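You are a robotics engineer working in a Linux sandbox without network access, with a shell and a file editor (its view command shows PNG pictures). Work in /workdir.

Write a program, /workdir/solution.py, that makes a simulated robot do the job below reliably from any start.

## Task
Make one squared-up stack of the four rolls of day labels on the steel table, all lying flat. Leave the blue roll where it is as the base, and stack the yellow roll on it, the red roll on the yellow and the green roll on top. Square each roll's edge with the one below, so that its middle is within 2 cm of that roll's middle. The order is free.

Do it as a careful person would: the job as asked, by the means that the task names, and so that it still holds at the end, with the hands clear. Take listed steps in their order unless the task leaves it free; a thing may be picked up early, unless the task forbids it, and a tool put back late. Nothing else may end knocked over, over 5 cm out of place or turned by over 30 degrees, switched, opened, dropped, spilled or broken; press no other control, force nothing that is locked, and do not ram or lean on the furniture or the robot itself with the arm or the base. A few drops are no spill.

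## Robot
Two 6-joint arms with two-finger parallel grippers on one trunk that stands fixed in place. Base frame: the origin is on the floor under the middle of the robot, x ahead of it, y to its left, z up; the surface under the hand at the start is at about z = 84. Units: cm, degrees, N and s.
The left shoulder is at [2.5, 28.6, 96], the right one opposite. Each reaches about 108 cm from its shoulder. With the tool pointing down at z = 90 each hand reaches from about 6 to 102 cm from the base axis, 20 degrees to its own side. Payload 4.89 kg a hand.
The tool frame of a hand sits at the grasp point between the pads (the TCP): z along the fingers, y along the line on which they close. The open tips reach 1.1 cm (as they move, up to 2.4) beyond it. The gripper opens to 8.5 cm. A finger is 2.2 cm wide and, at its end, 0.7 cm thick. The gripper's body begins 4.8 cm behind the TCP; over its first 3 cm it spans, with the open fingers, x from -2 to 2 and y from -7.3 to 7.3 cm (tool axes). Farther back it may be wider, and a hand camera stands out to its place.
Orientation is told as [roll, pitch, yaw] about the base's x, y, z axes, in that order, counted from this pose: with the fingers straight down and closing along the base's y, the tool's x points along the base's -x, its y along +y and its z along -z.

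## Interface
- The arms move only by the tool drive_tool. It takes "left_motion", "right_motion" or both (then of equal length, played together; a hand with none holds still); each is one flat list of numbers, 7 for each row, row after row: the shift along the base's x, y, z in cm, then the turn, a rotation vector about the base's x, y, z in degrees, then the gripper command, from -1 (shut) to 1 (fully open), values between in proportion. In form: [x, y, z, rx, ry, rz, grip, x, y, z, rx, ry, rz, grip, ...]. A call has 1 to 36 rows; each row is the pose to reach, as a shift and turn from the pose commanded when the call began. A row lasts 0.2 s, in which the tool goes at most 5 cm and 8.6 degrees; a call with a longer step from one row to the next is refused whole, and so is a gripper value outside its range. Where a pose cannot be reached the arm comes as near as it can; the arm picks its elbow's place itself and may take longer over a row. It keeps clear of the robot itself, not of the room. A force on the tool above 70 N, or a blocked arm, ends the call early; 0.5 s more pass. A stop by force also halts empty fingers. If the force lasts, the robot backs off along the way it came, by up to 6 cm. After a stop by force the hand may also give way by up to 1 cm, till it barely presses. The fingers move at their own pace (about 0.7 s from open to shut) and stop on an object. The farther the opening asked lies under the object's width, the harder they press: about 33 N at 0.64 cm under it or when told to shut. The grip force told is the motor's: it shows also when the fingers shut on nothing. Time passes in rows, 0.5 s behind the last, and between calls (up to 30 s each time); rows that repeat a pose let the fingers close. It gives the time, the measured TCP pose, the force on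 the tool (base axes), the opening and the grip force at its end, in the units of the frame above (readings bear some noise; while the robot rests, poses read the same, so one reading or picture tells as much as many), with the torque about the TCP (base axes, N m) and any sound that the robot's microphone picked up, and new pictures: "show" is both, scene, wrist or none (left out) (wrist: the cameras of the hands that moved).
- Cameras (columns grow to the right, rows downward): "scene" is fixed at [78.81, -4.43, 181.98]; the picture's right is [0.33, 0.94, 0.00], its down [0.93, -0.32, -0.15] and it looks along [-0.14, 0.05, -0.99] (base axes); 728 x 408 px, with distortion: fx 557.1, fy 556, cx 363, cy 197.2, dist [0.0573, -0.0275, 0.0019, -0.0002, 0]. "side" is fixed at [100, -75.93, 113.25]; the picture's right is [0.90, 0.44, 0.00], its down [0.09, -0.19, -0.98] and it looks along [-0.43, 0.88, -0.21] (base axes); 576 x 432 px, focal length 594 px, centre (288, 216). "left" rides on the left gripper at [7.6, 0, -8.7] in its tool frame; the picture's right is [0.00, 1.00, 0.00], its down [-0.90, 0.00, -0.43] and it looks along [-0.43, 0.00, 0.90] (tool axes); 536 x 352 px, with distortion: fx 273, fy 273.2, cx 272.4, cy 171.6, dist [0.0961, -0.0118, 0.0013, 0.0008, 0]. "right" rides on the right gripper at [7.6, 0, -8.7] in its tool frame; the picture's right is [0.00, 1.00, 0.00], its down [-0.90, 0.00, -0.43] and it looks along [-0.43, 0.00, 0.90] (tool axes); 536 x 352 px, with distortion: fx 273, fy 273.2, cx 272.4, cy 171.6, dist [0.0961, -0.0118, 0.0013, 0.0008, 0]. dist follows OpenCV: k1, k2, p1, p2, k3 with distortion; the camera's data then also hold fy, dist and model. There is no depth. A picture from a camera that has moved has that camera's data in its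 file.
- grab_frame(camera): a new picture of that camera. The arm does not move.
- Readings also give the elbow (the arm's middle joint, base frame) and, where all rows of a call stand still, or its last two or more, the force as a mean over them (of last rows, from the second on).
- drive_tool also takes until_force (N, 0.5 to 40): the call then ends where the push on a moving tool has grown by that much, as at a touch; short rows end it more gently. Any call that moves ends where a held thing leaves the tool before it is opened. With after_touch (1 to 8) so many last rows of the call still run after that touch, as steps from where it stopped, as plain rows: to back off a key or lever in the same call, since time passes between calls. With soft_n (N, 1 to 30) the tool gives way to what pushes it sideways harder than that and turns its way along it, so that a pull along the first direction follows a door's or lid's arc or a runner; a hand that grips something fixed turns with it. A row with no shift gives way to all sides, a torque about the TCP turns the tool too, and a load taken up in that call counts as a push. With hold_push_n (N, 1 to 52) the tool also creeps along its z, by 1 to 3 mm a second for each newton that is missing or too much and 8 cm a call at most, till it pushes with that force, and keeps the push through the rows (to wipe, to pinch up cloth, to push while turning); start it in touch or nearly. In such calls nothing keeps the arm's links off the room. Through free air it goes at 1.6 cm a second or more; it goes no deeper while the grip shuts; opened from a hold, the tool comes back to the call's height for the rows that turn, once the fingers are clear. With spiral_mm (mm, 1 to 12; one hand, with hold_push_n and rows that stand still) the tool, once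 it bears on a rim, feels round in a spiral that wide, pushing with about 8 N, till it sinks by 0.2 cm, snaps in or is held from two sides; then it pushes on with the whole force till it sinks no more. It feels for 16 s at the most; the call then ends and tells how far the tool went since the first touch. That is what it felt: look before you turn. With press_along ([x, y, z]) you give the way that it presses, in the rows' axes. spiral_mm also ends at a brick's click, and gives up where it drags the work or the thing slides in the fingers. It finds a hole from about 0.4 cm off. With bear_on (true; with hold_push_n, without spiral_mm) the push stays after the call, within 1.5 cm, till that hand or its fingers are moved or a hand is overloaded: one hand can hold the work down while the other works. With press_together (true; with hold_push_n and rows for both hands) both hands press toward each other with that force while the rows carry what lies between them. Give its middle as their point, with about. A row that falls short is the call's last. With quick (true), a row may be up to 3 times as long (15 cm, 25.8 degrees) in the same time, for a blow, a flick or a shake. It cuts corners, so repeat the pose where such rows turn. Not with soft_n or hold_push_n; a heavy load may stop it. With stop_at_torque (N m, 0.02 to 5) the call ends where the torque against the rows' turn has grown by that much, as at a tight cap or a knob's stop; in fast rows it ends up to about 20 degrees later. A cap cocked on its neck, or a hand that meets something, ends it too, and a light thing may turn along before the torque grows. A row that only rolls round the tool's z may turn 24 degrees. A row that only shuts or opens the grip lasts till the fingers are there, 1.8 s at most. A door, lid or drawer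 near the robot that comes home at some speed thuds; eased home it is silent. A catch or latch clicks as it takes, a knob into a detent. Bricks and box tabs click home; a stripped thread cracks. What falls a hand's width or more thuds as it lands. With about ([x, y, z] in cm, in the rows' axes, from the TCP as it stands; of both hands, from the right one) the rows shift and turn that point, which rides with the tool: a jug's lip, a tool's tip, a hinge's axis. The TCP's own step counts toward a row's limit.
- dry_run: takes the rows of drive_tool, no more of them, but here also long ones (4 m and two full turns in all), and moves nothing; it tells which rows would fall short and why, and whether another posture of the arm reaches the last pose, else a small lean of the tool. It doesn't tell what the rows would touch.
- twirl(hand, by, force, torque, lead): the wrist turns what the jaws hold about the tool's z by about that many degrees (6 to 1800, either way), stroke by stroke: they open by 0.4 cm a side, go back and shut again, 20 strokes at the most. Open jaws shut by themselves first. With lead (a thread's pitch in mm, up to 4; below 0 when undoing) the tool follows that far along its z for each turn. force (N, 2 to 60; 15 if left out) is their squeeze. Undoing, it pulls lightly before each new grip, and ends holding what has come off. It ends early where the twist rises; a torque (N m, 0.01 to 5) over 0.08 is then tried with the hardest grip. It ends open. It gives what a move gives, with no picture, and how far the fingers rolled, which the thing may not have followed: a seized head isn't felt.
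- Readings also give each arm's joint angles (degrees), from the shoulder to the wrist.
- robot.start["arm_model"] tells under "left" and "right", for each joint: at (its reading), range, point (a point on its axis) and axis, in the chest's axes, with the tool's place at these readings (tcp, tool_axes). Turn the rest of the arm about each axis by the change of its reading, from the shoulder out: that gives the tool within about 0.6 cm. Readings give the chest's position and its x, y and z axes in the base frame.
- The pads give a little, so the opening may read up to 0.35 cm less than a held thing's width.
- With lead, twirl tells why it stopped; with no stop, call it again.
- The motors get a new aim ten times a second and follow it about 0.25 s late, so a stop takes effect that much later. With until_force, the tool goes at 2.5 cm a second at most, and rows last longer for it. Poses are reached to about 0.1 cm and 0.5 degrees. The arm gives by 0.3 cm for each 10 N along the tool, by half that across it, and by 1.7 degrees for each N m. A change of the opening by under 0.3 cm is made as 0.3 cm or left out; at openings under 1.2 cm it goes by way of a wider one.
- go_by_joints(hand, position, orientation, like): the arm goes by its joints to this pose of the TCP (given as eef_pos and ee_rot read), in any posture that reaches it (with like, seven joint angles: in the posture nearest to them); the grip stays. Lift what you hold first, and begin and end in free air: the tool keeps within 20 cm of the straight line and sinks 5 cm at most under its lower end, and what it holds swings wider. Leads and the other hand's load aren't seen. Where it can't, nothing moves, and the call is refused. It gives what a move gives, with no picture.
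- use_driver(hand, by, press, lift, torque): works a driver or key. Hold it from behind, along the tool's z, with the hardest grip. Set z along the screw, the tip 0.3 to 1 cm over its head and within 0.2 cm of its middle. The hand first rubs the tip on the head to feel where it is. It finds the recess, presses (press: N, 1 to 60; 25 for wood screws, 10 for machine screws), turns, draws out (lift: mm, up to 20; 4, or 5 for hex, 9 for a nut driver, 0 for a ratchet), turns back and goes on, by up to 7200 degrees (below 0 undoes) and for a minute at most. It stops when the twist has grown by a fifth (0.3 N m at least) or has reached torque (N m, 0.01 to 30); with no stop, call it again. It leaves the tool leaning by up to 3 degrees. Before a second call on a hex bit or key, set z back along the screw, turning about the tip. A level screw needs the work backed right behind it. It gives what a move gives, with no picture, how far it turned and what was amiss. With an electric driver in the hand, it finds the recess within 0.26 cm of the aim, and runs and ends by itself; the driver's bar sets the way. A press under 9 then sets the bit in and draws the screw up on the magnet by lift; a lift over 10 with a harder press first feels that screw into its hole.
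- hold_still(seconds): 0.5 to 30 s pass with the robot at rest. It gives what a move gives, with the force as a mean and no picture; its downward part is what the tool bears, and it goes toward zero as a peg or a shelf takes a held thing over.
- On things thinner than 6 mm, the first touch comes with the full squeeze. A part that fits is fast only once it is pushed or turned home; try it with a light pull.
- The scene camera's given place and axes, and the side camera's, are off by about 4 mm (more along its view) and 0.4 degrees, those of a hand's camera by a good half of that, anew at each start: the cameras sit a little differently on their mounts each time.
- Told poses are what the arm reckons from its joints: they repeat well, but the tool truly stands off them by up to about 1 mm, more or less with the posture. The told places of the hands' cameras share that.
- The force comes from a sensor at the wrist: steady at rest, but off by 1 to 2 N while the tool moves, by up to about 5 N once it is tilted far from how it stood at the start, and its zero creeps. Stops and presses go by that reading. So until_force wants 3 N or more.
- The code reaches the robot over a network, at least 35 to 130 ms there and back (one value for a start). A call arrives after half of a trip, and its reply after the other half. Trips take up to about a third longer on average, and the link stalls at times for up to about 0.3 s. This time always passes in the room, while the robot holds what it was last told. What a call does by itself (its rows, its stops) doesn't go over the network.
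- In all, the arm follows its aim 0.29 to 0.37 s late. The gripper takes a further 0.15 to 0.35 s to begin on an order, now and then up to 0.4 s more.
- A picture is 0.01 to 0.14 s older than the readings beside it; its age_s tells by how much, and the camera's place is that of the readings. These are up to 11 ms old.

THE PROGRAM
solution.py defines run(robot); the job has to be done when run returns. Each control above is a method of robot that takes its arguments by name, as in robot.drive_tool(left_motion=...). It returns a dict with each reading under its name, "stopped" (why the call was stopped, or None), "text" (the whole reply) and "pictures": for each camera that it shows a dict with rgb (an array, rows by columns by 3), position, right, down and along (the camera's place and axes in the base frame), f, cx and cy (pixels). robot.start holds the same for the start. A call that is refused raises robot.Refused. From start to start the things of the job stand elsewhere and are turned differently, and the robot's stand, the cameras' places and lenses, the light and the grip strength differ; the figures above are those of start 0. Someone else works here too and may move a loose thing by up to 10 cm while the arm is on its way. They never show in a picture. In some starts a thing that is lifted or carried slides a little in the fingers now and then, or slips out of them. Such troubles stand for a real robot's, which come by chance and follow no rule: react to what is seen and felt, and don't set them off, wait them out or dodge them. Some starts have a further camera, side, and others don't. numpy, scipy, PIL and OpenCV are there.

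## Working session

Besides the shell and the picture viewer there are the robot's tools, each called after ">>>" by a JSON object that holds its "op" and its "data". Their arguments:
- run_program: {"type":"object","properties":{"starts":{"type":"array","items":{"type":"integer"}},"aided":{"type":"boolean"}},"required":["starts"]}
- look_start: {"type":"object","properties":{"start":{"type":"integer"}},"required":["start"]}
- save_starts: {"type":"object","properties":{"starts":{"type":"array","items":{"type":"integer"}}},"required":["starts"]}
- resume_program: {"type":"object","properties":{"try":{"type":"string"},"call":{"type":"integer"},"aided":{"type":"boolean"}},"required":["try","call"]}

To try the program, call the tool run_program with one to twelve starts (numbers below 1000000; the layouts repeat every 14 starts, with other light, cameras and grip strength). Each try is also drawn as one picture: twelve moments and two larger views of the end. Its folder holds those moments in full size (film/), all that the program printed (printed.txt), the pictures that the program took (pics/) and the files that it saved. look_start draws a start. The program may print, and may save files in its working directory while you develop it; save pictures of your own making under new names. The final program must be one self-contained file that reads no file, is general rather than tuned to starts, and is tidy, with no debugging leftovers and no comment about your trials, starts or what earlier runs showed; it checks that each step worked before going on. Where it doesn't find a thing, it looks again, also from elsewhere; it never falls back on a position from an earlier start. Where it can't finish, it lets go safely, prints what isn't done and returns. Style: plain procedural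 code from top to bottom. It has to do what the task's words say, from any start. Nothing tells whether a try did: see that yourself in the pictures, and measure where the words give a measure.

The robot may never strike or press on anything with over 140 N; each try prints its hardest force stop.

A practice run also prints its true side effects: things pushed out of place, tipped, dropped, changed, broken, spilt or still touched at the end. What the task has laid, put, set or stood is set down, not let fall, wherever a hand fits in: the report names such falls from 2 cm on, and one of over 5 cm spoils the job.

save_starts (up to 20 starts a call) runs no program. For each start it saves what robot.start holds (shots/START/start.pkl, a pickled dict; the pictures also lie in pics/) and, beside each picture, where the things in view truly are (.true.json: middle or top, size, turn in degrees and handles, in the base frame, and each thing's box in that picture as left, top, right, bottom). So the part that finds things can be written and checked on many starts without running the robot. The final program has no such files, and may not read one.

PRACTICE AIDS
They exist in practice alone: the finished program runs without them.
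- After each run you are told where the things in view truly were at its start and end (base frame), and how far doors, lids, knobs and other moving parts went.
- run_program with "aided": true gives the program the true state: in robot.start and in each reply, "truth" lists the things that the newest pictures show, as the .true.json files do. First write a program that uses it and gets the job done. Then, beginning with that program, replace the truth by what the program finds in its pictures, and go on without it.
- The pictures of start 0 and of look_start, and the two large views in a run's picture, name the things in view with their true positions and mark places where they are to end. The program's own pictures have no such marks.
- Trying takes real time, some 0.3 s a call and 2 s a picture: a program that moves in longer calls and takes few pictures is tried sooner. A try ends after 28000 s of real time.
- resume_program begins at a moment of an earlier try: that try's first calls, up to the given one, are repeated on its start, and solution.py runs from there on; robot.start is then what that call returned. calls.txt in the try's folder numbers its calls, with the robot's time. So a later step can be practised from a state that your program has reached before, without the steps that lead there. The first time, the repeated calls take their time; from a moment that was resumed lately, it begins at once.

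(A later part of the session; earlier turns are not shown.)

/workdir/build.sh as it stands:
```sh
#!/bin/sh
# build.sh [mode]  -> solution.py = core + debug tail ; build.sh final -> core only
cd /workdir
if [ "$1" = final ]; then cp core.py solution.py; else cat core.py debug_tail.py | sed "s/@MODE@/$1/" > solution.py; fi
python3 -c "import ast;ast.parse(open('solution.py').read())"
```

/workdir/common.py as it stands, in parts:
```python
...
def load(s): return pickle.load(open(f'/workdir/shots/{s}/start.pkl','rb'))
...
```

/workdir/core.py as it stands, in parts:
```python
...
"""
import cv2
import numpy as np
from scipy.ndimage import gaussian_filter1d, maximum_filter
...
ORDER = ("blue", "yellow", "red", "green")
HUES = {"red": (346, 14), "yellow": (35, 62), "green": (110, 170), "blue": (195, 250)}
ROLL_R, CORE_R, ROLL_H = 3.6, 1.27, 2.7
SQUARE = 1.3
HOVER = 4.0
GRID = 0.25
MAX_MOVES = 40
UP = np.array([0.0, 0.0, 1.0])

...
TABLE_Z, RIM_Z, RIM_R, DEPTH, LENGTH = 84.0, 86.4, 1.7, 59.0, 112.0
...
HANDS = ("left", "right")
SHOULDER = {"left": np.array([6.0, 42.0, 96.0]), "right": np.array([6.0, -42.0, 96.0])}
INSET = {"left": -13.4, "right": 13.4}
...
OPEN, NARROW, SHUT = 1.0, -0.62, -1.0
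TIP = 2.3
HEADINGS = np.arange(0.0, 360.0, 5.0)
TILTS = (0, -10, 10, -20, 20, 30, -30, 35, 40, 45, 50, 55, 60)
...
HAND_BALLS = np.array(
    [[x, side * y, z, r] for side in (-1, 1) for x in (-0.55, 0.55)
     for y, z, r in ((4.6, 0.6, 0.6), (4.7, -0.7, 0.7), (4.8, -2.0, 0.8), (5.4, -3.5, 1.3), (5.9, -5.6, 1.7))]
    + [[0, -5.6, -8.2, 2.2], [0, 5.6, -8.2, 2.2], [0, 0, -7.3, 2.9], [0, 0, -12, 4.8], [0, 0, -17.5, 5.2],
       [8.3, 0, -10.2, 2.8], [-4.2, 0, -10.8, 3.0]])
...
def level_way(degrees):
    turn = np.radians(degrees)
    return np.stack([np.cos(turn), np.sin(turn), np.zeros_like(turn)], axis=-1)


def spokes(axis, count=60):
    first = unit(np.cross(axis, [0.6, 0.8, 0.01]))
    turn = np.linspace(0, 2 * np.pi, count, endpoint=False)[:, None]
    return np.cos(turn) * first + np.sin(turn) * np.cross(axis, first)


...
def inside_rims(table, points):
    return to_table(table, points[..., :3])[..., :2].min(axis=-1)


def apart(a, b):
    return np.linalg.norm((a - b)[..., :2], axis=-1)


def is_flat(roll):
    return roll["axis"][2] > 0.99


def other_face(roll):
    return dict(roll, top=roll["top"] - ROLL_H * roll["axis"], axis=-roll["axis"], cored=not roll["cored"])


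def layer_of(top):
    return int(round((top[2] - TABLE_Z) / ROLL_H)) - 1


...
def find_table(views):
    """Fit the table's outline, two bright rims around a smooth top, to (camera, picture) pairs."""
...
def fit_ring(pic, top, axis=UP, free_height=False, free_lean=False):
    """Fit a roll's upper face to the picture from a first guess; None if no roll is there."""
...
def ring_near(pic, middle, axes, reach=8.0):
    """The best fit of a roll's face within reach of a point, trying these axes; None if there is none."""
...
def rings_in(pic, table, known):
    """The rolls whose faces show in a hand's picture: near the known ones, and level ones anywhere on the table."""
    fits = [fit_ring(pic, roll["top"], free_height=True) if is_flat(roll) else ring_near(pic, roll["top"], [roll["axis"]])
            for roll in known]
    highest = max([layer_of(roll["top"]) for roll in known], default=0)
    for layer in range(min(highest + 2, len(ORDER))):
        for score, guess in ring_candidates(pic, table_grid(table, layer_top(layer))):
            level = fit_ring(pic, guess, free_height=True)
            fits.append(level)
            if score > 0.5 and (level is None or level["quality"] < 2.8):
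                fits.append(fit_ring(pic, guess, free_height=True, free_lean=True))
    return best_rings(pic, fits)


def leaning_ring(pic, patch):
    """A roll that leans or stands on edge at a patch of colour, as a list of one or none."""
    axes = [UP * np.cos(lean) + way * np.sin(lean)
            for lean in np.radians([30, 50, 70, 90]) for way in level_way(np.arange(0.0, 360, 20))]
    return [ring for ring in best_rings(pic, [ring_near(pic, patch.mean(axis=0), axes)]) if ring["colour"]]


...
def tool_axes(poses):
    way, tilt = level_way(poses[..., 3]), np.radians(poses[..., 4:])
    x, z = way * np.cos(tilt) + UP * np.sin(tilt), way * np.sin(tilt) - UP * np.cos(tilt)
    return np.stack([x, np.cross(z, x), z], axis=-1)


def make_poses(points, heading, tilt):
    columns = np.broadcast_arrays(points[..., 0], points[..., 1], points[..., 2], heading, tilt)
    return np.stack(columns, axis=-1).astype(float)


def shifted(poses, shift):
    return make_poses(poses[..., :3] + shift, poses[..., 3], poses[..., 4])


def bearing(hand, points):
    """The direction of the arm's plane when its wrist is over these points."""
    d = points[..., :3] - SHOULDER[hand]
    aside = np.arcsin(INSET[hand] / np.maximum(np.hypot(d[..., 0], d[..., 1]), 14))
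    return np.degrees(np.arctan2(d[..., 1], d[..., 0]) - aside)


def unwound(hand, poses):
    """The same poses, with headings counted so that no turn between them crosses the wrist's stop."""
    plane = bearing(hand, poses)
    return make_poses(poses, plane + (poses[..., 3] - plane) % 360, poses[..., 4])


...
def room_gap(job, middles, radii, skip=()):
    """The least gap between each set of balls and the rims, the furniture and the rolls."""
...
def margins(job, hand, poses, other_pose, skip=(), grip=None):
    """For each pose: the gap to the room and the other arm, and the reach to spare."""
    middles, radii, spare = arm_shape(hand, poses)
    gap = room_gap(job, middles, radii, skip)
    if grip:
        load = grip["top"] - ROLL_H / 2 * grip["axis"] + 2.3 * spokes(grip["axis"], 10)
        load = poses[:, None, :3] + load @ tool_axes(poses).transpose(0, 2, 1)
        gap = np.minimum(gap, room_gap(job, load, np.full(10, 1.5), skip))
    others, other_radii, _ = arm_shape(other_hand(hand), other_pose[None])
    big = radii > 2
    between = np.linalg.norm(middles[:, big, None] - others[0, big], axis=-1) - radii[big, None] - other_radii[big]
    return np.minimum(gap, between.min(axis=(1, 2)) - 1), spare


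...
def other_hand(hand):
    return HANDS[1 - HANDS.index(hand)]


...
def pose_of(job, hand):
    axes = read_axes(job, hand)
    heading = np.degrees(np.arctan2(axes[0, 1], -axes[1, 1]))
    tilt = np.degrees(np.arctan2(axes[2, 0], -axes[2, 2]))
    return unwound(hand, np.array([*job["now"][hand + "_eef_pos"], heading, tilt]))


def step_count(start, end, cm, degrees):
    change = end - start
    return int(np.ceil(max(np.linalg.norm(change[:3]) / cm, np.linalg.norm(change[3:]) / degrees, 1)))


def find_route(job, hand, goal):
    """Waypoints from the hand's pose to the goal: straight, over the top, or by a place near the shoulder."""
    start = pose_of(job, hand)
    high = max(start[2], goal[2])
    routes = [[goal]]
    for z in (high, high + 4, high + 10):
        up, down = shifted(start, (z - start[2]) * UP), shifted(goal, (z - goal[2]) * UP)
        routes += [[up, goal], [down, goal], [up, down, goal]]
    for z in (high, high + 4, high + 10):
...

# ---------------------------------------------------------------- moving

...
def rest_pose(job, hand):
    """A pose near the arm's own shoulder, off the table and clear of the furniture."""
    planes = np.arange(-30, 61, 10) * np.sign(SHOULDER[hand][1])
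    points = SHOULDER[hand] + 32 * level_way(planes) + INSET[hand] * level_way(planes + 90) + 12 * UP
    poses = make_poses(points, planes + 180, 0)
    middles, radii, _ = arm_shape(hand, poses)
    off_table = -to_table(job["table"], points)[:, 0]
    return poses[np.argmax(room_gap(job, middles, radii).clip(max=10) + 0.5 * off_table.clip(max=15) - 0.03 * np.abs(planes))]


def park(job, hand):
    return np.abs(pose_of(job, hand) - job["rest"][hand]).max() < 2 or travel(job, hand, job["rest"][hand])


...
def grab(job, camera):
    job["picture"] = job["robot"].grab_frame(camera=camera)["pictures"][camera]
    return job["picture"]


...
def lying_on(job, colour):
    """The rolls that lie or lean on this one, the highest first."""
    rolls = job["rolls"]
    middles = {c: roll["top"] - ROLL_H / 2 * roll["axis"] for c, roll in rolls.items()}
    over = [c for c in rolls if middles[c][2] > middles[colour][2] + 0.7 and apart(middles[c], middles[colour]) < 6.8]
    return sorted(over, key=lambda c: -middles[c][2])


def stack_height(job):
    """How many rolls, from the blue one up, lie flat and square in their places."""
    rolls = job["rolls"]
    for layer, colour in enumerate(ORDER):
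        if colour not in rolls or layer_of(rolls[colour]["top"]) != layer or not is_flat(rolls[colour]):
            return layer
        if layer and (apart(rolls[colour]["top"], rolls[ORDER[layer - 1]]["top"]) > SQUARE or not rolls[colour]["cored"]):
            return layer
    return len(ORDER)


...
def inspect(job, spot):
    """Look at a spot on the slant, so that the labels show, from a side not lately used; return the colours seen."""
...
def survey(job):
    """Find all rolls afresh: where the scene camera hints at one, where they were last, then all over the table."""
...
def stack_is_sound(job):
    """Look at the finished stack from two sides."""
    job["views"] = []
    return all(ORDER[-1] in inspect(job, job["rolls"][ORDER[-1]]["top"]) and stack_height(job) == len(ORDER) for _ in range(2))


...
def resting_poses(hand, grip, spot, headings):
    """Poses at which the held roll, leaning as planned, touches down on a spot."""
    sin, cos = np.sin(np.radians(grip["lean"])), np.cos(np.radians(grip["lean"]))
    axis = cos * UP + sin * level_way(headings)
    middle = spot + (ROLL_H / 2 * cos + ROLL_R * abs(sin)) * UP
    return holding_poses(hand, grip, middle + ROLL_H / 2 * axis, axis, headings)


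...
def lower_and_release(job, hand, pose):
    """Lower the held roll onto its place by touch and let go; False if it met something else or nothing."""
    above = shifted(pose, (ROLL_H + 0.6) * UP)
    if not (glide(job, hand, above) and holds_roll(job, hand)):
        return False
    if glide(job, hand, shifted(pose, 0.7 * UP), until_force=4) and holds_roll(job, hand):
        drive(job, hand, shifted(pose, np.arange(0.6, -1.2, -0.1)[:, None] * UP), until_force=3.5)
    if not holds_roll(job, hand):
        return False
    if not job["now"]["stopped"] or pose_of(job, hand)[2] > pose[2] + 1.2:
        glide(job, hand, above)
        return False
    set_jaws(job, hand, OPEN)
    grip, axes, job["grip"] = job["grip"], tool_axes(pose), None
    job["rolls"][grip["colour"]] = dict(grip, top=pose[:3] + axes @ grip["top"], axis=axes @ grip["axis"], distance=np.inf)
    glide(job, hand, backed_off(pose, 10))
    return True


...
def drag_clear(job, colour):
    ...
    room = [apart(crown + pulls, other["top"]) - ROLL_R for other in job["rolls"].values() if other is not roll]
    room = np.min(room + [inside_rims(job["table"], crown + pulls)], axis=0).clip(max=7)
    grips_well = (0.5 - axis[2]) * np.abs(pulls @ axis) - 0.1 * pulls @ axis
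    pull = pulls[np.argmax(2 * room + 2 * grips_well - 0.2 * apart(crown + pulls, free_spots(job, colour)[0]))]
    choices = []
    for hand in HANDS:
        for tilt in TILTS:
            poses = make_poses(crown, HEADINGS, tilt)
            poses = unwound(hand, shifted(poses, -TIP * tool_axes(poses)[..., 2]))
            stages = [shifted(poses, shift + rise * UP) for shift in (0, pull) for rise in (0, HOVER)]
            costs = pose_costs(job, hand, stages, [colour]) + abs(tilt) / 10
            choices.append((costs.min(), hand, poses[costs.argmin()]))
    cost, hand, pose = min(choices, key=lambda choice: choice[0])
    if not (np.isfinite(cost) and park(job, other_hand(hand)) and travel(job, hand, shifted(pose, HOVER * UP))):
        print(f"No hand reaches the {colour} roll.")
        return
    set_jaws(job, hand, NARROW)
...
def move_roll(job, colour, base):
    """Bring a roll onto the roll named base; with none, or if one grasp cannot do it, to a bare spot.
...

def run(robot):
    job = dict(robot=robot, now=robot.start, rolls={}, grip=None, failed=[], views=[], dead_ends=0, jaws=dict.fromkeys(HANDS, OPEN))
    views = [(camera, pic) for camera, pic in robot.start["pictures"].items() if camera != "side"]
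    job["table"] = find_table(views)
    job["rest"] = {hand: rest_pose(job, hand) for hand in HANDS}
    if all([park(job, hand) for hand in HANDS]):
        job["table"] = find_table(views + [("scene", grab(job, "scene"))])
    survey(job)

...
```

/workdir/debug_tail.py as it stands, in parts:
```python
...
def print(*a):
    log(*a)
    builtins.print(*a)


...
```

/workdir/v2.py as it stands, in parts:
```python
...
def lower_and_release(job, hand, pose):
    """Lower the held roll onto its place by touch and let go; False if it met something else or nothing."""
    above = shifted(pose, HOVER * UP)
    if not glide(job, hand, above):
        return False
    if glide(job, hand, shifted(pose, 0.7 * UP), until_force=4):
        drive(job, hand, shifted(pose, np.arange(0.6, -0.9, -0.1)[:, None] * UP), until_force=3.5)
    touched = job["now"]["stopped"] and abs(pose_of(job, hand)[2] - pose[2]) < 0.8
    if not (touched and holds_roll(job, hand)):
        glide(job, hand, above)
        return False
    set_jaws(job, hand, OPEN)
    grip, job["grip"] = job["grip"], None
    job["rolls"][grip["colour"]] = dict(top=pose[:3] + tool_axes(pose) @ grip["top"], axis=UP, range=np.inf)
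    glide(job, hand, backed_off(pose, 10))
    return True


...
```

>>> {"op": "run_program", "data": {"starts": [63,64,65,66,67,68,69,70,71,72,73,74], "aided": true}}

```text
start 63: the program ran to its end; ended at 355 s after 133 calls; force stops 0; side effects: none; picture: runs/016_start63/film.png
truly, at the start (base frame, cm): tuesday label roll middle [80.4, -47.8, 85.3], turned -2.0 degrees; monday label roll middle [74.6, 10.0, 85.3], turned 161.0 degrees; wednesday label roll middle [93.2, 15.4, 85.3], turned 32.0 degrees; friday label roll middle [103.2, -26.9, 85.3], turned 99.0 degrees
truly, at the end (base frame, cm): tuesday label roll middle [74.7, 10.0, 88.0], turned 15.0 degrees; monday label roll middle [74.6, 10.1, 85.3], turned 160.0 degrees; wednesday label roll middle [74.7, 10.0, 90.7], turned 10.0 degrees; friday label roll middle [74.7, 10.0, 93.4], turned 119.0 degrees
sabotage lean yellow
The yellow roll slipped out of the fingers.
The yellow roll slipped out of the fingers.
The four rolls are stacked.

start 64: the program ran to its end; ended at 208 s after 76 calls; force stops 0; side effects: none; picture: runs/016_start64/film.png
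truly, at the start (base frame, cm): tuesday label roll middle [82.8, -42.4, 85.3], turned -30.0 degrees; monday label roll middle [76.9, 12.5, 85.3], turned 43.0 degrees; wednesday label roll middle [96.2, 27.3, 85.3], turned 91.0 degrees; friday label roll middle [93.3, 4.6, 85.3], turned 166.0 degrees
truly, at the end (base frame, cm): tuesday label roll middle [76.9, 12.5, 88.0], turned -9.0 degrees; monday label roll middle [76.9, 12.5, 85.3], turned 43.0 degrees; wednesday label roll middle [76.9, 12.5, 90.7], turned 47.0 degrees; friday label roll middle [76.9, 12.5, 93.4], turned -159.0 degrees
no sabotage
no route left [ 94.98  27.11  96.23 190.   -10.  ]
The four rolls are stacked.

start 65: the program ran to its end; ended at 222 s after 87 calls; force stops 0; side effects: none; picture: runs/016_start65/film.png
truly, at the start (base frame, cm): tuesday label roll middle [69.1, -33.3, 85.3], turned -116.0 degrees; monday label roll middle [70.5, -9.2, 85.3], turned 124.0 degrees; wednesday label roll middle [77.1, 14.2, 85.3], turned 93.0 degrees; friday label roll middle [97.4, -14.0, 85.3], turned 19.0 degrees
truly, at the end (base frame, cm): tuesday label roll middle [70.6, -9.3, 88.0], turned -174.0 degrees; monday label roll middle [70.5, -9.2, 85.3], turned 124.0 degrees; wednesday label roll middle [70.6, -9.3, 90.7], turned 90.0 degrees; friday label roll middle [70.6, -9.3, 93.4], turned 49.0 degrees
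sabotage lean yellow
The four rolls are stacked.

start 66: the program ran to its end; ended at 267 s after 97 calls; force stops 0; side effects: none; picture: runs/016_start66/film.png
truly, at the start (base frame, cm): tuesday label roll middle [81.4, -24.1, 85.3], turned -83.0 degrees; monday label roll middle [64.4, 4.4, 85.3], turned -121.0 degrees; wednesday label roll middle [80.5, 43.0, 85.3], turned 64.0 degrees; friday label roll middle [82.7, 16.5, 85.3], turned -77.0 degrees
truly, at the end (base frame, cm): tuesday label roll middle [64.3, 4.3, 88.0], turned 31.0 degrees; monday label roll middle [64.4, 4.4, 85.3], turned -121.0 degrees; wednesday label roll middle [64.3, 4.2, 90.7], turned 119.0 degrees; friday label roll middle [64.3, 4.2, 93.4], turned -77.0 degrees
truly, parts that move: dishwasher lift door slides from 0 (shut) to 440 (open) mm: 0 at the start, 0 to 0 on the way, 0 at the end
sabotage other yellow
The red roll is not as it was last seen.
The four rolls are stacked.

start 67: the program ran to its end; ended at 244 s after 91 calls; force stops 0; side effects: none; picture: runs/016_start67/film.png
truly, at the start (base frame, cm): tuesday label roll middle [79.1, -40.1, 85.3], turned -94.0 degrees; monday label roll middle [89.9, -26.7, 85.3], turned -132.0 degrees; wednesday label roll middle [78.5, 10.4, 85.3], turned 66.0 degrees; friday label roll middle [92.9, 4.8, 85.3], turned 124.0 degrees
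truly, at the end (base frame, cm): tuesday label roll middle [90.0, -26.8, 88.0], turned -64.0 degrees; monday label roll middle [89.9, -26.7, 85.3], turned -132.0 degrees; wednesday label roll middle [90.0, -26.7, 90.7], turned 66.0 degrees; friday label roll middle [90.0, -26.6, 93.4], turned 107.0 degrees
sabotage other yellow
The four rolls are stacked.

start 68: the program ran to its end; ended at 237 s after 96 calls; force stops 0; side effects: none; picture: runs/016_start68/film.png
truly, at the start (base frame, cm): tuesday label roll middle [56.0, 35.4, 85.3], turned 40.0 degrees; monday label roll middle [81.0, 23.8, 85.3], turned 109.0 degrees; wednesday label roll middle [61.8, 49.6, 85.3], turned 14.0 degrees; friday label roll middle [99.9, 30.2, 85.3], turned -148.0 degrees
truly, at the end (base frame, cm): tuesday label roll middle [81.1, 23.7, 88.0], turned 140.0 degrees; monday label roll middle [81.1, 23.7, 85.3], turned 109.0 degrees; wednesday label roll middle [81.2, 23.8, 90.7], turned 46.0 degrees; friday label roll middle [81.1, 23.7, 93.4], turned 172.0 degrees
sabotage lean yellow
The red roll slipped out of the fingers.
The four rolls are stacked.

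start 69: the program ran to its end; ended at 486 s after 172 calls; force stops 0; side effects: none; picture: runs/016_start69/film.png
truly, at the start (base frame, cm): tuesday label roll middle [63.8, -24.4, 85.3], turned -155.0 degrees; monday label roll middle [95.2, -18.6, 85.3], turned 164.0 degrees; wednesday label roll middle [63.2, 10.9, 85.3], turned 167.0 degrees; friday label roll middle [105.3, 10.8, 85.3], turned 58.0 degrees
truly, at the end (base frame, cm): tuesday label roll middle [95.2, -18.6, 88.0], turned 169.0 degrees; monday label roll middle [95.2, -18.6, 85.3], turned 164.0 degrees; wednesday label roll middle [95.2, -18.6, 90.7], turned -115.0 degrees; friday label roll middle [95.2, -18.7, 93.4], turned -26.0 degrees
truly, parts that move: dishwasher lift door slides from 0 (shut) to 440 (open) mm: 0 at the start, 0 to 0 on the way, 0 at the end
sabotage drop red
The red roll is not as it was last seen.
The red roll is not as it was last seen.
The four rolls are stacked.

start 70: the program ran to its end; ended at 235 s after 87 calls; force stops 0; side effects: none; picture: runs/016_start70/film.png
truly, at the start (base frame, cm): tuesday label roll middle [63.8, -27.5, 85.3], turned 143.0 degrees; monday label roll middle [79.4, -18.0, 85.3], turned 107.0 degrees; wednesday label roll middle [86.3, 24.1, 85.3], turned -33.0 degrees; friday label roll middle [78.4, -0.4, 85.3], turned 28.0 degrees
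truly, at the end (base frame, cm): tuesday label roll middle [79.4, -18.0, 88.0], turned -160.0 degrees; monday label roll middle [79.4, -18.0, 85.3], turned 107.0 degrees; wednesday label roll middle [79.4, -18.0, 90.7], turned -37.0 degrees; friday label roll middle [79.5, -18.0, 93.4], turned 27.0 degrees
sabotage lean yellow
The four rolls are stacked.

start 71: the program ran to its end; ended at 231 s after 88 calls; force stops 0; side effects: none; picture: runs/016_start71/film.png
truly, at the start (base frame, cm): tuesday label roll middle [25.1, -70.6, 85.3], turned 25.0 degrees; monday label roll middle [39.0, -47.0, 85.3], turned 138.0 degrees; wednesday label roll middle [65.6, -27.3, 85.3], turned 157.0 degrees; friday label roll middle [58.2, -73.5, 85.3], turned 1.0 degrees
truly, at the end (base frame, cm): tuesday label roll middle [39.0, -47.1, 88.0], turned 45.0 degrees; monday label roll middle [39.0, -47.0, 85.3], turned 138.0 degrees; wednesday label roll middle [39.0, -47.1, 90.7], turned 175.0 degrees; friday label roll middle [39.1, -47.2, 93.4], turned 27.0 degrees; scrap sink spray lever middle [45.1, 52.2, 108.0], turned to 0.0 degrees (shut 0.0, open 50.0)
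truly, parts that move: scrap sink spray lever turns from 0 (shut) to 50 (open) degrees: 0 at the start, 0 to 0 on the way, 0 at the end
sabotage drop red
The four rolls are stacked.

start 72: the program ran to its end; ended at 220 s after 87 calls; force stops 0; side effects: none; picture: runs/016_start72/film.png
truly, at the start (base frame, cm): tuesday label roll middle [76.5, -32.1, 85.3], turned -110.0 degrees; monday label roll middle [97.9, -12.1, 85.3], turned -114.0 degrees; wednesday label roll middle [70.9, 12.6, 85.3], turned 32.0 degrees; friday label roll middle [90.3, -36.6, 85.3], turned 134.0 degrees
truly, at the end (base frame, cm): tuesday label roll middle [97.9, -12.1, 88.0], turned -136.0 degrees; monday label roll middle [97.9, -12.1, 85.3], turned -114.0 degrees; wednesday label roll middle [97.8, -12.0, 90.7], turned 32.0 degrees; friday label roll middle [97.8, -12.1, 93.4], turned 133.0 degrees
sabotage drop yellow
The four rolls are stacked.

start 73: the program ran to its end; ended at 321 s after 133 calls; force stops 0; side effects: none; picture: runs/016_start73/film.png
truly, at the start (base frame, cm): tuesday label roll middle [92.5, -38.0, 85.3], turned -150.0 degrees; monday label roll middle [100.1, 11.5, 85.3], turned -54.0 degrees; wednesday label roll middle [85.0, 12.9, 85.3], turned 77.0 degrees; friday label roll middle [101.0, -13.1, 85.3], turned -149.0 degrees
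truly, at the end (base frame, cm): tuesday label roll middle [100.0, 11.5, 88.0], turned -130.0 degrees; monday label roll middle [100.1, 11.5, 85.3], turned -54.0 degrees; wednesday label roll middle [99.9, 11.5, 90.7], turned 72.0 degrees; friday label roll middle [99.8, 11.5, 93.4], turned -101.0 degrees
sabotage other yellow
The green roll slipped out of the fingers.
The green roll slipped out of the fingers.
The four rolls are stacked.

start 74: the program ran to its end; ended at 313 s after 135 calls; force stops 0; side effects: none; picture: runs/016_start74/film.png
truly, at the start (base frame, cm): tuesday label roll middle [81.9, 1.9, 85.3], turned -45.0 degrees; monday label roll middle [82.8, 33.7, 85.3], turned -139.0 degrees; wednesday label roll middle [68.2, 34.4, 85.3], turned -65.0 degrees; friday label roll middle [93.0, 17.4, 85.3], turned 52.0 degrees; dishwasher lift door middle [65.5, 75.5, 112.1], slid to 0.0 (shut 0.0, open 44.0)
truly, at the end (base frame, cm): tuesday label roll middle [82.9, 33.9, 88.0], turned 1.0 degrees; monday label roll middle [82.9, 33.7, 85.3], turned -138.0 degrees; wednesday label roll middle [82.9, 33.9, 90.7], turned 5.0 degrees; friday label roll middle [83.0, 33.8, 93.4], turned 49.0 degrees
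truly, parts that move: dishwasher lift door slides from 0 (shut) to 440 (open) mm: 0 at the start, 0 to 0 on the way, 0 at the end
sabotage lean yellow
The red roll slipped out of the fingers.
The red roll slipped out of the fingers.
The green roll slipped out of the fingers.
The four rolls are stacked.
```

```bash
cd /workdir && cut -c1-220 runs/016_start64/log.txt | grep -B8 -A12 "no route"; echo ======; grep -v "^  *[0-9.]* \(left\|right\) to" runs/016_start66/log.txt | cut -c1-220 | grep -B24 -A8 "not as it"; echo =====;  grep -v "^  *[0-9.]* \(left\|right\) to" runs/016_start69/log.txt | cut -c1-220 | grep -B14 -A8 "not as it"
```

```text
   102.3 right to [ 76.6  12.4  89.1 189.8 -10.3] err [0. 0. 0. 0. 0.] F [0.6, -0.2, 0.2] w 8.51   
   104.2 right to [ 75.7  12.3  98.9 190.  -10. ] err [-0.05  0.    0.01  0.23  0.2 ] F [0.2, 0.2, -0.5] w 8.51   
 PIC 13 right {'yellow': [76.9, 12.5, 88.0], 'blue': [76.9, 12.5, 85.3], 'red': [96.2, 27.3, 85.3], 'green': [93.3, 4.6, 85.3]}
   ring yellow [76.68 12.27 89.48]  q 2.97 d 19 
   ring red [95.96 27.03 86.76]  q 2.38 d 39 
   seen ['blue', 'red', 'yellow'] height 2
plan red [76.68 12.27 89.4 ] 1.0 left -10 0 190.0
   113.1 right to [ 38.  -28.6 108.  180.    0. ] err [ 0.06  0.07 -0.05  0.   -0.4 ] F [0.8, -0.2, -0.6] w 8.51   
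no route left [ 94.98  27.11  96.23 190.   -10.  ]
   119.1 left to [ 87.8  13.4 100.4 240.  -32.4] err [-0.    0.01 -0.01 -0.01 -0.1 ] F [-0.4, 2.4, -1.1] w 8.51   
 PIC 14 left {'yellow': [76.9, 12.5, 88.0], 'blue': [76.9, 12.5, 85.3], 'red': [96.2, 27.3, 85.3], 'green': [93.3, 4.6, 85.3]}
   ring red [96.08 27.12 86.54]  q 2.60 d 32 
   seen ['red'] height 2
plan red [76.68 12.27 89.4 ] 1.4 left -20 0 210.0
   125.1 left to [ 94.6  26.2  96.2 210.  -20. ] err [-0.01  0.04 -0.01 -0.03  0.1 ] F [0.3, 0.9, -0.6] w 8.51   
 PIC 15 left {'yellow': [76.9, 12.5, 88.0], 'blue': [76.9, 12.5, 85.3], 'red': [96.2, 27.3, 85.3], 'green': [93.3, 4.6, 85.3]}
   ring red [96.05 27.21 86.6 ]  q 2.82 d 19 
   seen ['red'] height 2
   128.2 left to [ 95.4  26.9  90.3 210.  -20. ] err [ 0.01 -0.04  0.03  0.07 -0.  ] F [0.4, 1.1, -0.2] w 8.51   
 PIC 16 left {'yellow': [76.9, 12.5, 88.0], 'blue': [76.9, 12.5, 85.3], 'red': [96.2, 27.3, 85.3], 'green': [93.3, 4.6, 85.3]}
   ring red [96.02 27.21 86.61]  q 2.77 d 14 
======
   ring blue [64.52  4.09 86.82]  q 2.78 d 32 
   ring green [82.54 15.85 87.04]  q 2.73 d 50 
   seen ['blue', 'green'] height 1
   seen [] height 1
   seen [] height 1
SURVEYED {'red': (array([77.82, 41.42, 86.7 ]), np.float64(1.0)), 'green': (array([82.54, 16.54, 86.7 ]), np.float64(1.0)), 'blue': (array([64.52,  4.09, 86.7 ]), np.float64(1.0)), 'yellow': (array([77.82, 41.42, 89.4 ])
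plan yellow [64.52  4.09 86.7 ] 1.5 left 20 0 130.0
 PIC 13 left {'yellow': [78.1, 41.4, 88.0], 'blue': [64.4, 4.4, 85.3], 'red': [80.5, 43.0, 85.3], 'green': [82.7, 16.5, 85.3]}
   ring None [78.15 41.48 89.62]  q 3.00 d 20 
   seen ['red', 'yellow'] height 1
 PIC 14 left {'yellow': [78.1, 41.4, 88.0], 'blue': [64.4, 4.4, 85.3], 'red': [80.5, 43.0, 85.3], 'green': [82.7, 16.5, 85.3]}
   ring None [78.2  41.45 89.63]  q 2.84 d 15 
   seen ['red', 'yellow'] height 1
 PIC 15 left {'yellow': [70.9, 11.1, 92.1], 'blue': [64.4, 4.4, 85.3], 'red': [80.5, 43.0, 85.3], 'green': [82.7, 16.5, 85.3]}
   ring blue [64.44  4.45 86.95]  q 2.70 d 19 
   seen ['blue'] height 1
   grip [ 0.08  0.1  -0.23] 0.0
 PIC 16 left {'yellow': [64.3, 4.3, 88.0], 'blue': [64.4, 4.4, 85.3], 'red': [80.5, 43.0, 85.3], 'green': [82.7, 16.5, 85.3]}
   ring None [64.33  4.29 89.63]  q 3.00 d 20 
   seen ['blue', 'yellow'] height 2
plan red [64.33  4.29 89.4 ] 1.5 left 20 0 130.0
 PIC 17 left {'yellow': [64.3, 4.3, 88.0], 'blue': [64.4, 4.4, 85.3], 'red': [80.5, 43.0, 85.3], 'green': [82.7, 16.5, 85.3]}
   ring None [80.58 43.05 86.94]  q 3.00 d 20 
   seen ['red'] height 2
The red roll is not as it was last seen.
 PIC 18 left {'yellow': [64.3, 4.3, 88.0], 'blue': [64.4, 4.4, 85.3], 'red': [80.5, 43.0, 85.3], 'green': [82.7, 16.5, 85.3]}
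   ring red [80.44 42.76 86.84]  q 2.72 d 32 
   seen ['red'] height 2
plan red [64.33  4.29 89.4 ] 1.7 left 20 0 110.0
 PIC 19 left {'yellow': [64.3, 4.3, 88.0], 'blue': [64.4, 4.4, 85.3], 'red': [80.5, 43.0, 85.3], 'green': [82.7, 16.5, 85.3]}
   ring None [80.61 43.06 86.96]  q 3.00 d 20 
   seen ['red'] height 2
 PIC 20 left {'yellow': [64.3, 4.3, 88.0], 'blue': [64.4, 4.4, 85.3], 'red': [80.5, 43.0, 85.3], 'green': [82.7, 16.5, 85.3]}
=====
 PIC 14 left {'yellow': [95.2, -18.6, 88.0], 'blue': [95.2, -18.6, 85.3], 'red': [88.0, -30.0, 85.3, 180], 'green': [105.3, 10.8, 85.3]}
   ring green [105.07  10.68  86.51]  q 2.67 d 32 
   seen ['green'] height 1
 PIC 15 left {'yellow': [95.2, -18.6, 88.0], 'blue': [95.2, -18.6, 85.3], 'red': [88.0, -30.0, 85.3, 180], 'green': [105.3, 10.8, 85.3]}
   ring yellow [ 94.99 -18.65  89.14]  q 2.77 d 31 
   ring red [ 87.68 -29.89  86.42]  q 2.56 d 34 PLAIN
   seen ['blue', 'red', 'yellow'] height 2
SURVEYED {'green': (array([105.07,  10.68,  86.7 ]), np.float64(1.0)), 'blue': (array([ 94.74, -18.65,  86.7 ]), np.float64(1.0)), 'yellow': (array([ 94.99, -18.65,  89.4 ]), np.float64(1.0)), 'red': (array([ 87.68, -29.
plan red [67.  -1.5 84. ] 2.2 right -30 -90 140.0
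 PIC 16 right {'yellow': [95.2, -18.6, 88.0], 'blue': [95.2, -18.6, 85.3], 'red': [88.0, -30.0, 85.3, 180], 'green': [105.3, 10.8, 85.3]}
   ring red [ 87.99 -29.98  86.27]  q 2.62 d 19 PLAIN
   seen ['red'] height 2
 PIC 17 right {'yellow': [95.2, -18.6, 88.0], 'blue': [95.2, -18.6, 85.3], 'red': [88.0, -30.0, 85.3, 180], 'green': [105.3, 10.8, 85.3]}
   seen [] height 2
The red roll is not as it was last seen.
 PIC 18 right {'yellow': [95.2, -18.6, 88.0], 'blue': [95.2, -18.6, 85.3], 'red': [88.0, -30.0, 85.3, 180], 'green': [105.3, 10.8, 85.3]}
   ring red [ 87.89 -30.    86.12]  q 2.75 d 32 PLAIN
   ring yellow [ 95.34 -18.56  88.72]  q 2.15 d 39 
   seen ['blue', 'red', 'yellow'] height 2
   seen [] height 2
plan red [67.  -1.5 84. ] 2.2 right -30 -90 160.0
 PIC 19 right {'yellow': [95.2, -18.6, 88.0], 'blue': [95.2, -18.6, 85.3], 'red': [88.0, -30.0, 85.3, 180], 'green': [105.3, 10.8, 85.3]}
   ring red [ 87.91 -29.95  86.3 ]  q 2.68 d 19 PLAIN
--
 PIC 34 left {'yellow': [95.2, -18.6, 88.0], 'blue': [95.2, -18.6, 85.3], 'red': [67.2, -1.3, 87.6, 90], 'green': [105.3, 10.8, 85.3]}
   seen [] height 2
   seen [] height 2
   seen [] height 2
   seen [] height 2
 PIC 35 right {'yellow': [95.2, -18.6, 88.0], 'blue': [95.2, -18.6, 85.3], 'red': [67.2, -1.3, 87.6, 90], 'green': [105.3, 10.8, 85.3]}
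   seen [] height 2
   seen [] height 2
   seen [] height 2
   seen [] height 2
SURVEYED {'green': (array([105.17,  10.65,  86.7 ]), np.float64(1.0)), 'blue': (array([ 94.08, -18.57,  86.7 ]), np.float64(1.0)), 'yellow': (array([ 95.01, -18.64,  89.4 ]), np.float64(1.0)), 'red': (array([67.66, -1.62
plan red [ 95.01 -18.64  89.4 ] 2.2 right -30 0 132.11092109178782
 PIC 36 right {'yellow': [95.2, -18.6, 88.0], 'blue': [95.2, -18.6, 85.3], 'red': [67.2, -1.3, 87.6, 90], 'green': [105.3, 10.8, 85.3]}
   seen [] height 2
The red roll is not as it was last seen.
 PIC 37 left {'yellow': [95.2, -18.6, 88.0], 'blue': [95.2, -18.6, 85.3], 'red': [67.2, -1.3, 87.6, 90], 'green': [105.3, 10.8, 85.3]}
   seen [] height 2
   seen [] height 2
   seen [] height 2
   ring red [66.29 -0.45 87.12] [-0.71  0.7  -0.01] q 2.38 d 31 
   seen ['red'] height 2
   seen [] height 2
plan red [ 95.01 -18.64  89.4 ] 7.8 right 60 0 127.22215751760243
```

```bash
cd /workdir && grep "left to" runs/016_start64/log.txt | cut -c1-100 | head; cat > t10.py <<'EOF'
import pickle,numpy as np,core as S
np.set_printoptions(suppress=True,precision=2,linewidth=200)
r=pickle.load(open('runs/016_start64/rec014.pkl','rb'))
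job=dict(table=r['table'],rolls=r['rolls'],grip=None,failed=[])
goal=np.array([94.98,27.11,96.23,190,-10]); start=np.array([38,28.6,108,180,0.]); other=np.array([38,-28.6,108,180,0.])
path=np.linspace(start,goal,12)
print(S.margins(job,'left',path,other))
EOF
python3 t10.py
```

```text
     6.0 left to [ 38.   28.6 108.  180.    0. ] err [-0.04 -0.05  0.01  0.   -0.1 ] F [0.6, 0.3, -0
    17.7 left to [ 80.   26.3 100.4 180.  -32.4] err [ 0.03 -0.01 -0.02  0.15  0.1 ] F [0.9, -0.6, -
    21.7 left to [ 63.6  16.2 102.5 160.  -24.4] err [-0.    0.06  0.01  0.   -0.2 ] F [1.4, -0.9, -
    28.3 left to [ 38.   28.6 108.  180.    0. ] err [-0.01 -0.03 -0.01 -0.2   0.  ] F [0.6, -0.1, -
    57.9 left to [ 80.   26.3 100.4 180.  -32.4] err [-0.04  0.02  0.02  0.05  0.3 ] F [0.5, -0.4, -
    62.2 left to [ 63.6  16.2 102.5 160.  -24.4] err [ 0.02  0.02 -0.01  0.28 -0.1 ] F [1.5, -0.9, -
    69.7 left to [ 38.   28.6 108.  180.    0. ] err [ 0.02  0.03  0.02 -0.1  -0.1 ] F [0.7, -0.1, -
   119.1 left to [ 87.8  13.4 100.4 240.  -32.4] err [-0.    0.01 -0.01 -0.01 -0.1 ] F [-0.4, 2.4, -
   125.1 left to [ 94.6  26.2  96.2 210.  -20. ] err [-0.01  0.04 -0.01 -0.03  0.1 ] F [0.3, 0.9, -0
   128.2 left to [ 95.4  26.9  90.3 210.  -20. ] err [ 0.01 -0.04  0.03  0.07 -0.  ] F [0.4, 1.1, -0
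(array([4.  , 4.  , 4.  , 4.  , 4.  , 3.13, 2.24, 2.13, 2.19, 2.27, 2.25, 2.42]), array([14.  , 18.85, 23.69, 28.54, 29.85, 26.6 , 23.11, 19.4 , 15.52, 11.5 ,  7.34,  3.09]))
```

```bash
cd /workdir && python3 - <<'EOF'
s=open('core.py').read()
def rep(a,b,n=1):
    global s
    assert s.count(a)==n,(a,s.count(a))
    s=s.replace(a,b)
rep('''    fits = [fit_ring(pic, roll["top"], free_height=True) if is_flat(roll) else ring_near(pic, roll["top"], [roll["axis"]])
            for roll in known]
''','''    fits = []
    for roll in known:
        if is_flat(roll):
            fits.append(fit_ring(pic, roll["top"], free_height=True))
        else:
            fits += [ring_near(pic, face["top"], [face["axis"]]) for face in (roll, other_face(roll))]
''')
a=s.index('def find_route(job, hand, goal):'); b=s.index('# ---------------------------------------------------------------- moving')
s=s[:a]+'''def routes_between(hand, start, goal):
    """Lists of waypoints to the goal: straight, over the top, then by a place in front of the shoulder."""
    heights = max(start[2], goal[2]) + np.array([0, 4, 10])
    routes = [[goal]]
    for z in heights:
        up, down = shifted(start, (z - start[2]) * UP), shifted(goal, (z - goal[2]) * UP)
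        routes += [[up, goal], [down, goal], [up, down, goal]]
    for z, radius, share in product(heights, (65, 52, 78, 40), (0.5, 0, 1)):
        plane = (1 - share) * bearing(hand, start) + share * bearing(hand, goal)
        hub = in_front(hand, plane, radius, z)
        turn = [make_poses(hub, end[3] - bearing(hand, end) + plane, end[4]) for end in (start, goal)]
        routes += [turn + [goal], [shifted(start, 4 * UP)] + turn + [goal]]
    return routes


def find_route(job, hand, goal):
    """The first route that keeps clear of everything, with a load over the table if it can; None if there is none."""
    start, other = pose_of(job, hand), pose_of(job, other_hand(hand))
    end_gap, end_spare = margins(job, hand, np.array([start, goal]), other, grip=job["grip"])
    if end_gap[1] < -0.3:
        return None
    routes = routes_between(hand, start, goal)
    if job["grip"]:
        inside = min(5, inside_rims(job["table"], start))
        routes.sort(key=lambda route: any(inside_rims(job["table"], pose) < inside for pose in route[:-1]))
    for room, route in product((2.5, 1.2), routes):
        legs = zip([start] + route, route)
        path = np.vstack([np.linspace(a, b, step_count(a, b, 1.0, 3.0) + 1) for a, b in legs])
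        gap, spare = margins(job, hand, path, other, grip=job["grip"])
        from_ends = np.linalg.norm(path[:, None] - [start, goal], axis=2)
        wanted = np.minimum(room, np.min(end_gap - 0.2 + 0.1 * from_ends, axis=1))
        if np.all(gap > wanted) and spare.min() > min(0.9, end_spare[0] - 0.2):
            return route
    return None


'''+s[b:]
rep('''def unwound(hand, poses):''','''def in_front(hand, planes, radius, z):
    """Points at height z, this far out from the shoulder, for these directions of the arm's plane."""
    foot = SHOULDER[hand] + (z - SHOULDER[hand][2]) * UP
    return foot + radius * level_way(planes) + INSET[hand] * level_way(planes + 90)


def unwound(hand, poses):''')
rep('''    points = SHOULDER[hand] + 32 * level_way(planes) + INSET[hand] * level_way(planes + 90) + 12 * UP
''','''    points = in_front(hand, planes, 32, TABLE_Z + 24)
''')
rep('''import cv2
''','''from itertools import product

import cv2
''')
open('core.py','w').write(s)
EOF
awk 'length>120{print FILENAME": "FNR": "length}' core.py | wc -l; awk 'length>120{print FNR": "$0}' core.py
```

```text
14
171:         gx, gy, rough = cv2.split(cv2.warpAffine(edges, turn, edges.shape[:2], flags=cv2.INTER_LINEAR | cv2.WARP_INVERSE_MAP))
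185:     """Points of a flat grid at which the picture looks like a roll's face, with or without its core, as (score, point)."""
433:     middles = np.concatenate([poses[:, None, :3] + HAND_BALLS[:, :3] @ axes.transpose(0, 2, 1), np.stack(joints, axis=1)], axis=1)
481:     return Rotation.from_euler("xyz", job["now"][hand + "_ee_rot"], degrees=True).as_matrix() @ np.diag([-1.0, 1.0, -1.0])
576:     return poses[np.argmax(room_gap(job, middles, radii).clip(max=10) + 0.5 * off_table.clip(max=15) - 0.03 * np.abs(planes))]
608:         if layer and (apart(rolls[colour]["top"], rolls[ORDER[layer - 1]]["top"]) > SQUARE or not rolls[colour]["cored"]):
614:     """The colour of a ring whose labels do not show: the roll last seen there, or the only one that can have come there."""
659:     eyes = spot + 32 * (level_way(headings) * np.sin(np.radians(slants))[:, None] + UP * np.cos(np.radians(slants))[:, None])
707:     return all(ORDER[-1] in inspect(job, job["rolls"][ORDER[-1]]["top"]) and stack_height(job) == len(ORDER) for _ in range(2))
721:     tilt = np.arctan2(grip["axis"][0], -grip["axis"][2]) + np.arctan2(-np.sum(level_way(headings) * axis, axis=-1), axis[..., 2])
854:     job["rolls"][grip["colour"]] = dict(grip, top=pose[:3] + axes @ grip["top"], axis=axes @ grip["axis"], distance=np.inf)
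860:     """Look past the held roll from one side, if need be from higher up on both; False if the roll named base is not seen."""
886:         if np.linalg.norm(final[:3] - pose[:3]) < 2 and abs(final[4] - pose[4]) < 8 and lower_and_release(job, hand, final):
966:     job = dict(robot=robot, now=robot.start, rolls={}, grip=None, failed=[], views=[], dead_ends=0, jaws=dict.fromkeys(HANDS, OPEN))
```

```bash
cd /workdir && cp core.py core_v11.py && python3 - <<'EOF'
s=open('core.py').read()
def rep(a,b,n=1):
    global s
    assert s.count(a)==n,(a,s.count(a))
    s=s.replace(a,b)

rep('''ROLL_R, CORE_R, ROLL_H = 3.6, 1.27, 2.7
SQUARE = 1.3
HOVER = 4.0
GRID = 0.25
MAX_MOVES = 40
UP =''','''ROLL_R, CORE_R, ROLL_H = 3.6, 1.27, 2.7
SQUARE = 1.3        # how far a roll's middle may be seen from that of the roll below
HOVER = 4.0         # how high a roll is carried
GRID = 0.25         # spacing of the points at which pictures are sampled
MAX_MOVES, MAX_DEAD_ENDS = 40, 6
UP =''')
rep('''TIP = 2.3
''','''FINGERTIP = 2.3
''')
rep('-TIP * tool_axes','-FINGERTIP * tool_axes')
rep('''def spokes(axis, count=60):
''','''def slanted_way(heading, slant):
    """The direction that leans this many degrees from straight up toward a heading."""
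    slant = np.radians(slant)[..., None]
    return np.cos(slant) * UP + np.sin(slant) * level_way(heading)


def spokes(axis, count=60):
''')
rep('''    axes = [UP * np.cos(lean) + way * np.sin(lean)
            for lean in np.radians([30, 50, 70, 90]) for way in level_way(np.arange(0.0, 360, 20))]
''','''    axes = [slanted_way(heading, lean) for lean, heading in product((30, 50, 70, 90), range(0, 360, 20))]
''')
rep('''    eyes = spot + 32 * (level_way(headings) * np.sin(np.radians(slants))[:, None] + UP * np.cos(np.radians(slants))[:, None])
''','''    eyes = spot + 32 * slanted_way(headings, slants)
''')
rep('''    sin, cos = np.sin(np.radians(grip["lean"])), np.cos(np.radians(grip["lean"]))
    axis = cos * UP + sin * level_way(headings)
    middle = spot + (ROLL_H / 2 * cos + ROLL_R * abs(sin)) * UP
''','''    lean, axis = np.radians(grip["lean"]), slanted_way(headings, grip["lean"])
    middle = spot + (ROLL_H / 2 * np.cos(lean) + ROLL_R * abs(np.sin(lean))) * UP
''')
rep('''        gx, gy, rough = cv2.split(cv2.warpAffine(edges, turn, edges.shape[:2], flags=cv2.INTER_LINEAR | cv2.WARP_INVERSE_MAP))
''','''        turned = cv2.warpAffine(edges, turn, edges.shape[:2], flags=cv2.INTER_LINEAR | cv2.WARP_INVERSE_MAP)
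        gx, gy, rough = cv2.split(turned)
''')
rep('''"""Points of a flat grid at which the picture looks like a roll's face, with or without its core, as (score, point)."""''',
    '''"""Points of a flat grid at which the picture looks like either face of a roll, as (score, point)."""''')
rep('''    middles = np.concatenate([poses[:, None, :3] + HAND_BALLS[:, :3] @ axes.transpose(0, 2, 1), np.stack(joints, axis=1)], axis=1)
''','''    middles = np.concatenate([carried(poses, HAND_BALLS[:, :3]), np.stack(joints, axis=1)], axis=1)
''')
rep('''        load = poses[:, None, :3] + load @ tool_axes(poses).transpose(0, 2, 1)
        gap = np.minimum(gap, room_gap(job, load, np.full(10, 1.5), skip))
''','''        gap = np.minimum(gap, room_gap(job, carried(poses, load), np.full(10, 1.5), skip))
''')
rep('''def bearing(hand, points):''','''def carried(poses, points):
    """Where these points of the tool frame are at each pose."""
    return poses[:, None, :3] + points @ tool_axes(poses).transpose(0, 2, 1)


def bearing(hand, points):''')
rep('''    return Rotation.from_euler("xyz", job["now"][hand + "_ee_rot"], degrees=True).as_matrix() @ np.diag([-1.0, 1.0, -1.0])
''','''    turn = Rotation.from_euler("xyz", job["now"][hand + "_ee_rot"], degrees=True)
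    return turn.as_matrix() @ np.diag([-1.0, 1.0, -1.0])
''')
rep('''    return poses[np.argmax(room_gap(job, middles, radii).clip(max=10) + 0.5 * off_table.clip(max=15) - 0.03 * np.abs(planes))]
''','''    comfort = room_gap(job, middles, radii).clip(max=10) + 0.5 * off_table.clip(max=15) - 0.03 * np.abs(planes)
    return poses[comfort.argmax()]
''')
rep('''    """How many rolls, from the blue one up, lie flat and square in their places."""
    rolls = job["rolls"]
    for layer, colour in enumerate(ORDER):
        if colour not in rolls or layer_of(rolls[colour]["top"]) != layer or not is_flat(rolls[colour]):
            return layer
        if layer and (apart(rolls[colour]["top"], rolls[ORDER[layer - 1]]["top"]) > SQUARE or not rolls[colour]["cored"]):
            return layer
    return len(ORDER)
''','''    """How many rolls, from the blue one up, lie flat, square and right side up in their places."""
    below = None
    for layer, roll in enumerate(map(job["rolls"].get, ORDER)):
        if roll is None or layer_of(roll["top"]) != layer or not is_flat(roll):
            return layer
        if below and (apart(roll["top"], below["top"]) > SQUARE or not roll["cored"]):
            return layer
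        below = roll
    return len(ORDER)
''')
rep('''"""The colour of a ring whose labels do not show: the roll last seen there, or the only one that can have come there."""''',
    '''"""The colour of a ring whose labels do not show: the roll last seen there, or the only one last seen near."""''')
rep('''    return all(ORDER[-1] in inspect(job, job["rolls"][ORDER[-1]]["top"]) and stack_height(job) == len(ORDER) for _ in range(2))
''','''    for _ in range(2):
        if ORDER[-1] not in inspect(job, job["rolls"][ORDER[-1]]["top"]) or stack_height(job) < len(ORDER):
            return False
    return True
''')
rep('''    tilt = np.arctan2(grip["axis"][0], -grip["axis"][2]) + np.arctan2(-np.sum(level_way(headings) * axis, axis=-1), axis[..., 2])
    poses = make_poses(top, headings, np.degrees(tilt))
''','''    tilt = np.arctan2(grip["axis"][0], -grip["axis"][2])
    lean = np.arctan2(np.sum(level_way(headings) * axis, axis=-1), axis[..., 2])
    poses = make_poses(top, headings, np.degrees(tilt - lean))
''')
rep('''    grip, axes, job["grip"] = job["grip"], tool_axes(pose), None
    job["rolls"][grip["colour"]] = dict(grip, top=pose[:3] + axes @ grip["top"], axis=axes @ grip["axis"], distance=np.inf)
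''','''    grip, job["grip"] = job["grip"], None
    top, axis = pose[:3] + tool_axes(pose) @ grip["top"], tool_axes(pose) @ grip["axis"]
    job["rolls"][grip["colour"]] = dict(top=top, axis=axis, cored=grip["cored"], distance=np.inf)
''')
rep('''"""Look past the held roll from one side, if need be from higher up on both; False if the roll named base is not seen."""''',
    '''"""Look past the held roll, if need be from higher up on both sides; False if the roll named base is not seen."""''')
rep('''        if np.linalg.norm(final[:3] - pose[:3]) < 2 and abs(final[4] - pose[4]) < 8 and lower_and_release(job, hand, final):
''','''        as_planned = np.linalg.norm(final[:3] - pose[:3]) < 2 and abs(final[4] - pose[4]) < 8
        if as_planned and lower_and_release(job, hand, final):
''')
a=s.index('def run(robot):')
s=s[:a]+'''# ---------------------------------------------------------------- the job

def build_stack(job):
    """Add one roll after another, finding all rolls afresh whenever a step went wrong; True once the stack stands."""
    went_well = False
    for _ in range(MAX_MOVES):
        if not went_well:
            survey(job)
        height = stack_height(job)
        if height == len(ORDER):
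            if stack_is_sound(job):
                return True
            job["dead_ends"] += 1
            went_well = False
        elif height == 0 or ORDER[height] not in job["rolls"]:
            print(f"The {ORDER[height]} roll was not found lying on the table.")
            job["dead_ends"] += 2
            went_well = False
        else:
            colour, base = ORDER[height], ORDER[height - 1]
            in_the_way = lying_on(job, colour) + [c for c in lying_on(job, base) if c != colour]
            went_well = move_roll(job, in_the_way[0], None) if in_the_way else move_roll(job, colour, base)
        if job["dead_ends"] > MAX_DEAD_ENDS:
            break
    return False


def run(robot):
    job = dict(robot=robot, now=robot.start, picture=None, jaws=dict.fromkeys(HANDS, OPEN),
               rolls={}, grip=None, failed=[], views=[], dead_ends=0)
    views = [(camera, pic) for camera, pic in robot.start["pictures"].items() if camera != "side"]
    job["table"] = find_table(views)
    job["rest"] = {hand: rest_pose(job, hand) for hand in HANDS}
    if all([park(job, hand) for hand in HANDS]):
        job["table"] = find_table(views + [("scene", grab(job, "scene"))])

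    done = build_stack(job)

    for hand in HANDS:
        if not park(job, hand):
            print(f"The {hand} hand could not go back to its resting place.")
    if done:
        print("The four rolls are stacked.")
    else:
        missing = ORDER[min(stack_height(job), len(ORDER) - 1):]
        print("Not done: these rolls are not seen to be in their places:", ", ".join(missing))
'''
open('core.py','w').write(s)
EOF
awk 'length>120{print FNR": "$0}' core.py; python3 -m pyflakes core.py 2>&1 | head; wc -l core.py; ls shots | wc -l; cat t_tab.py; ./build.sh
```

```text
python3.13: No module named pyflakes
1028 core.py
60
from common import load,truth
from vis import *
import sys,time
for L in range(14):
    out=[]
    for s in range(L,60,14):
        P=load(s)['pictures']; t0=time.process_time()
        (sc,yaw,o),sec=find_table({k:v for k,v in P.items() if k!='side'})
        out.append(f'[{sc:.0f}/{sec:.0f} {np.degrees(yaw):.1f} {o[0]:.1f} {o[1]:.1f}]')
    print(L,*out,round(time.process_time()-t0,1))
```

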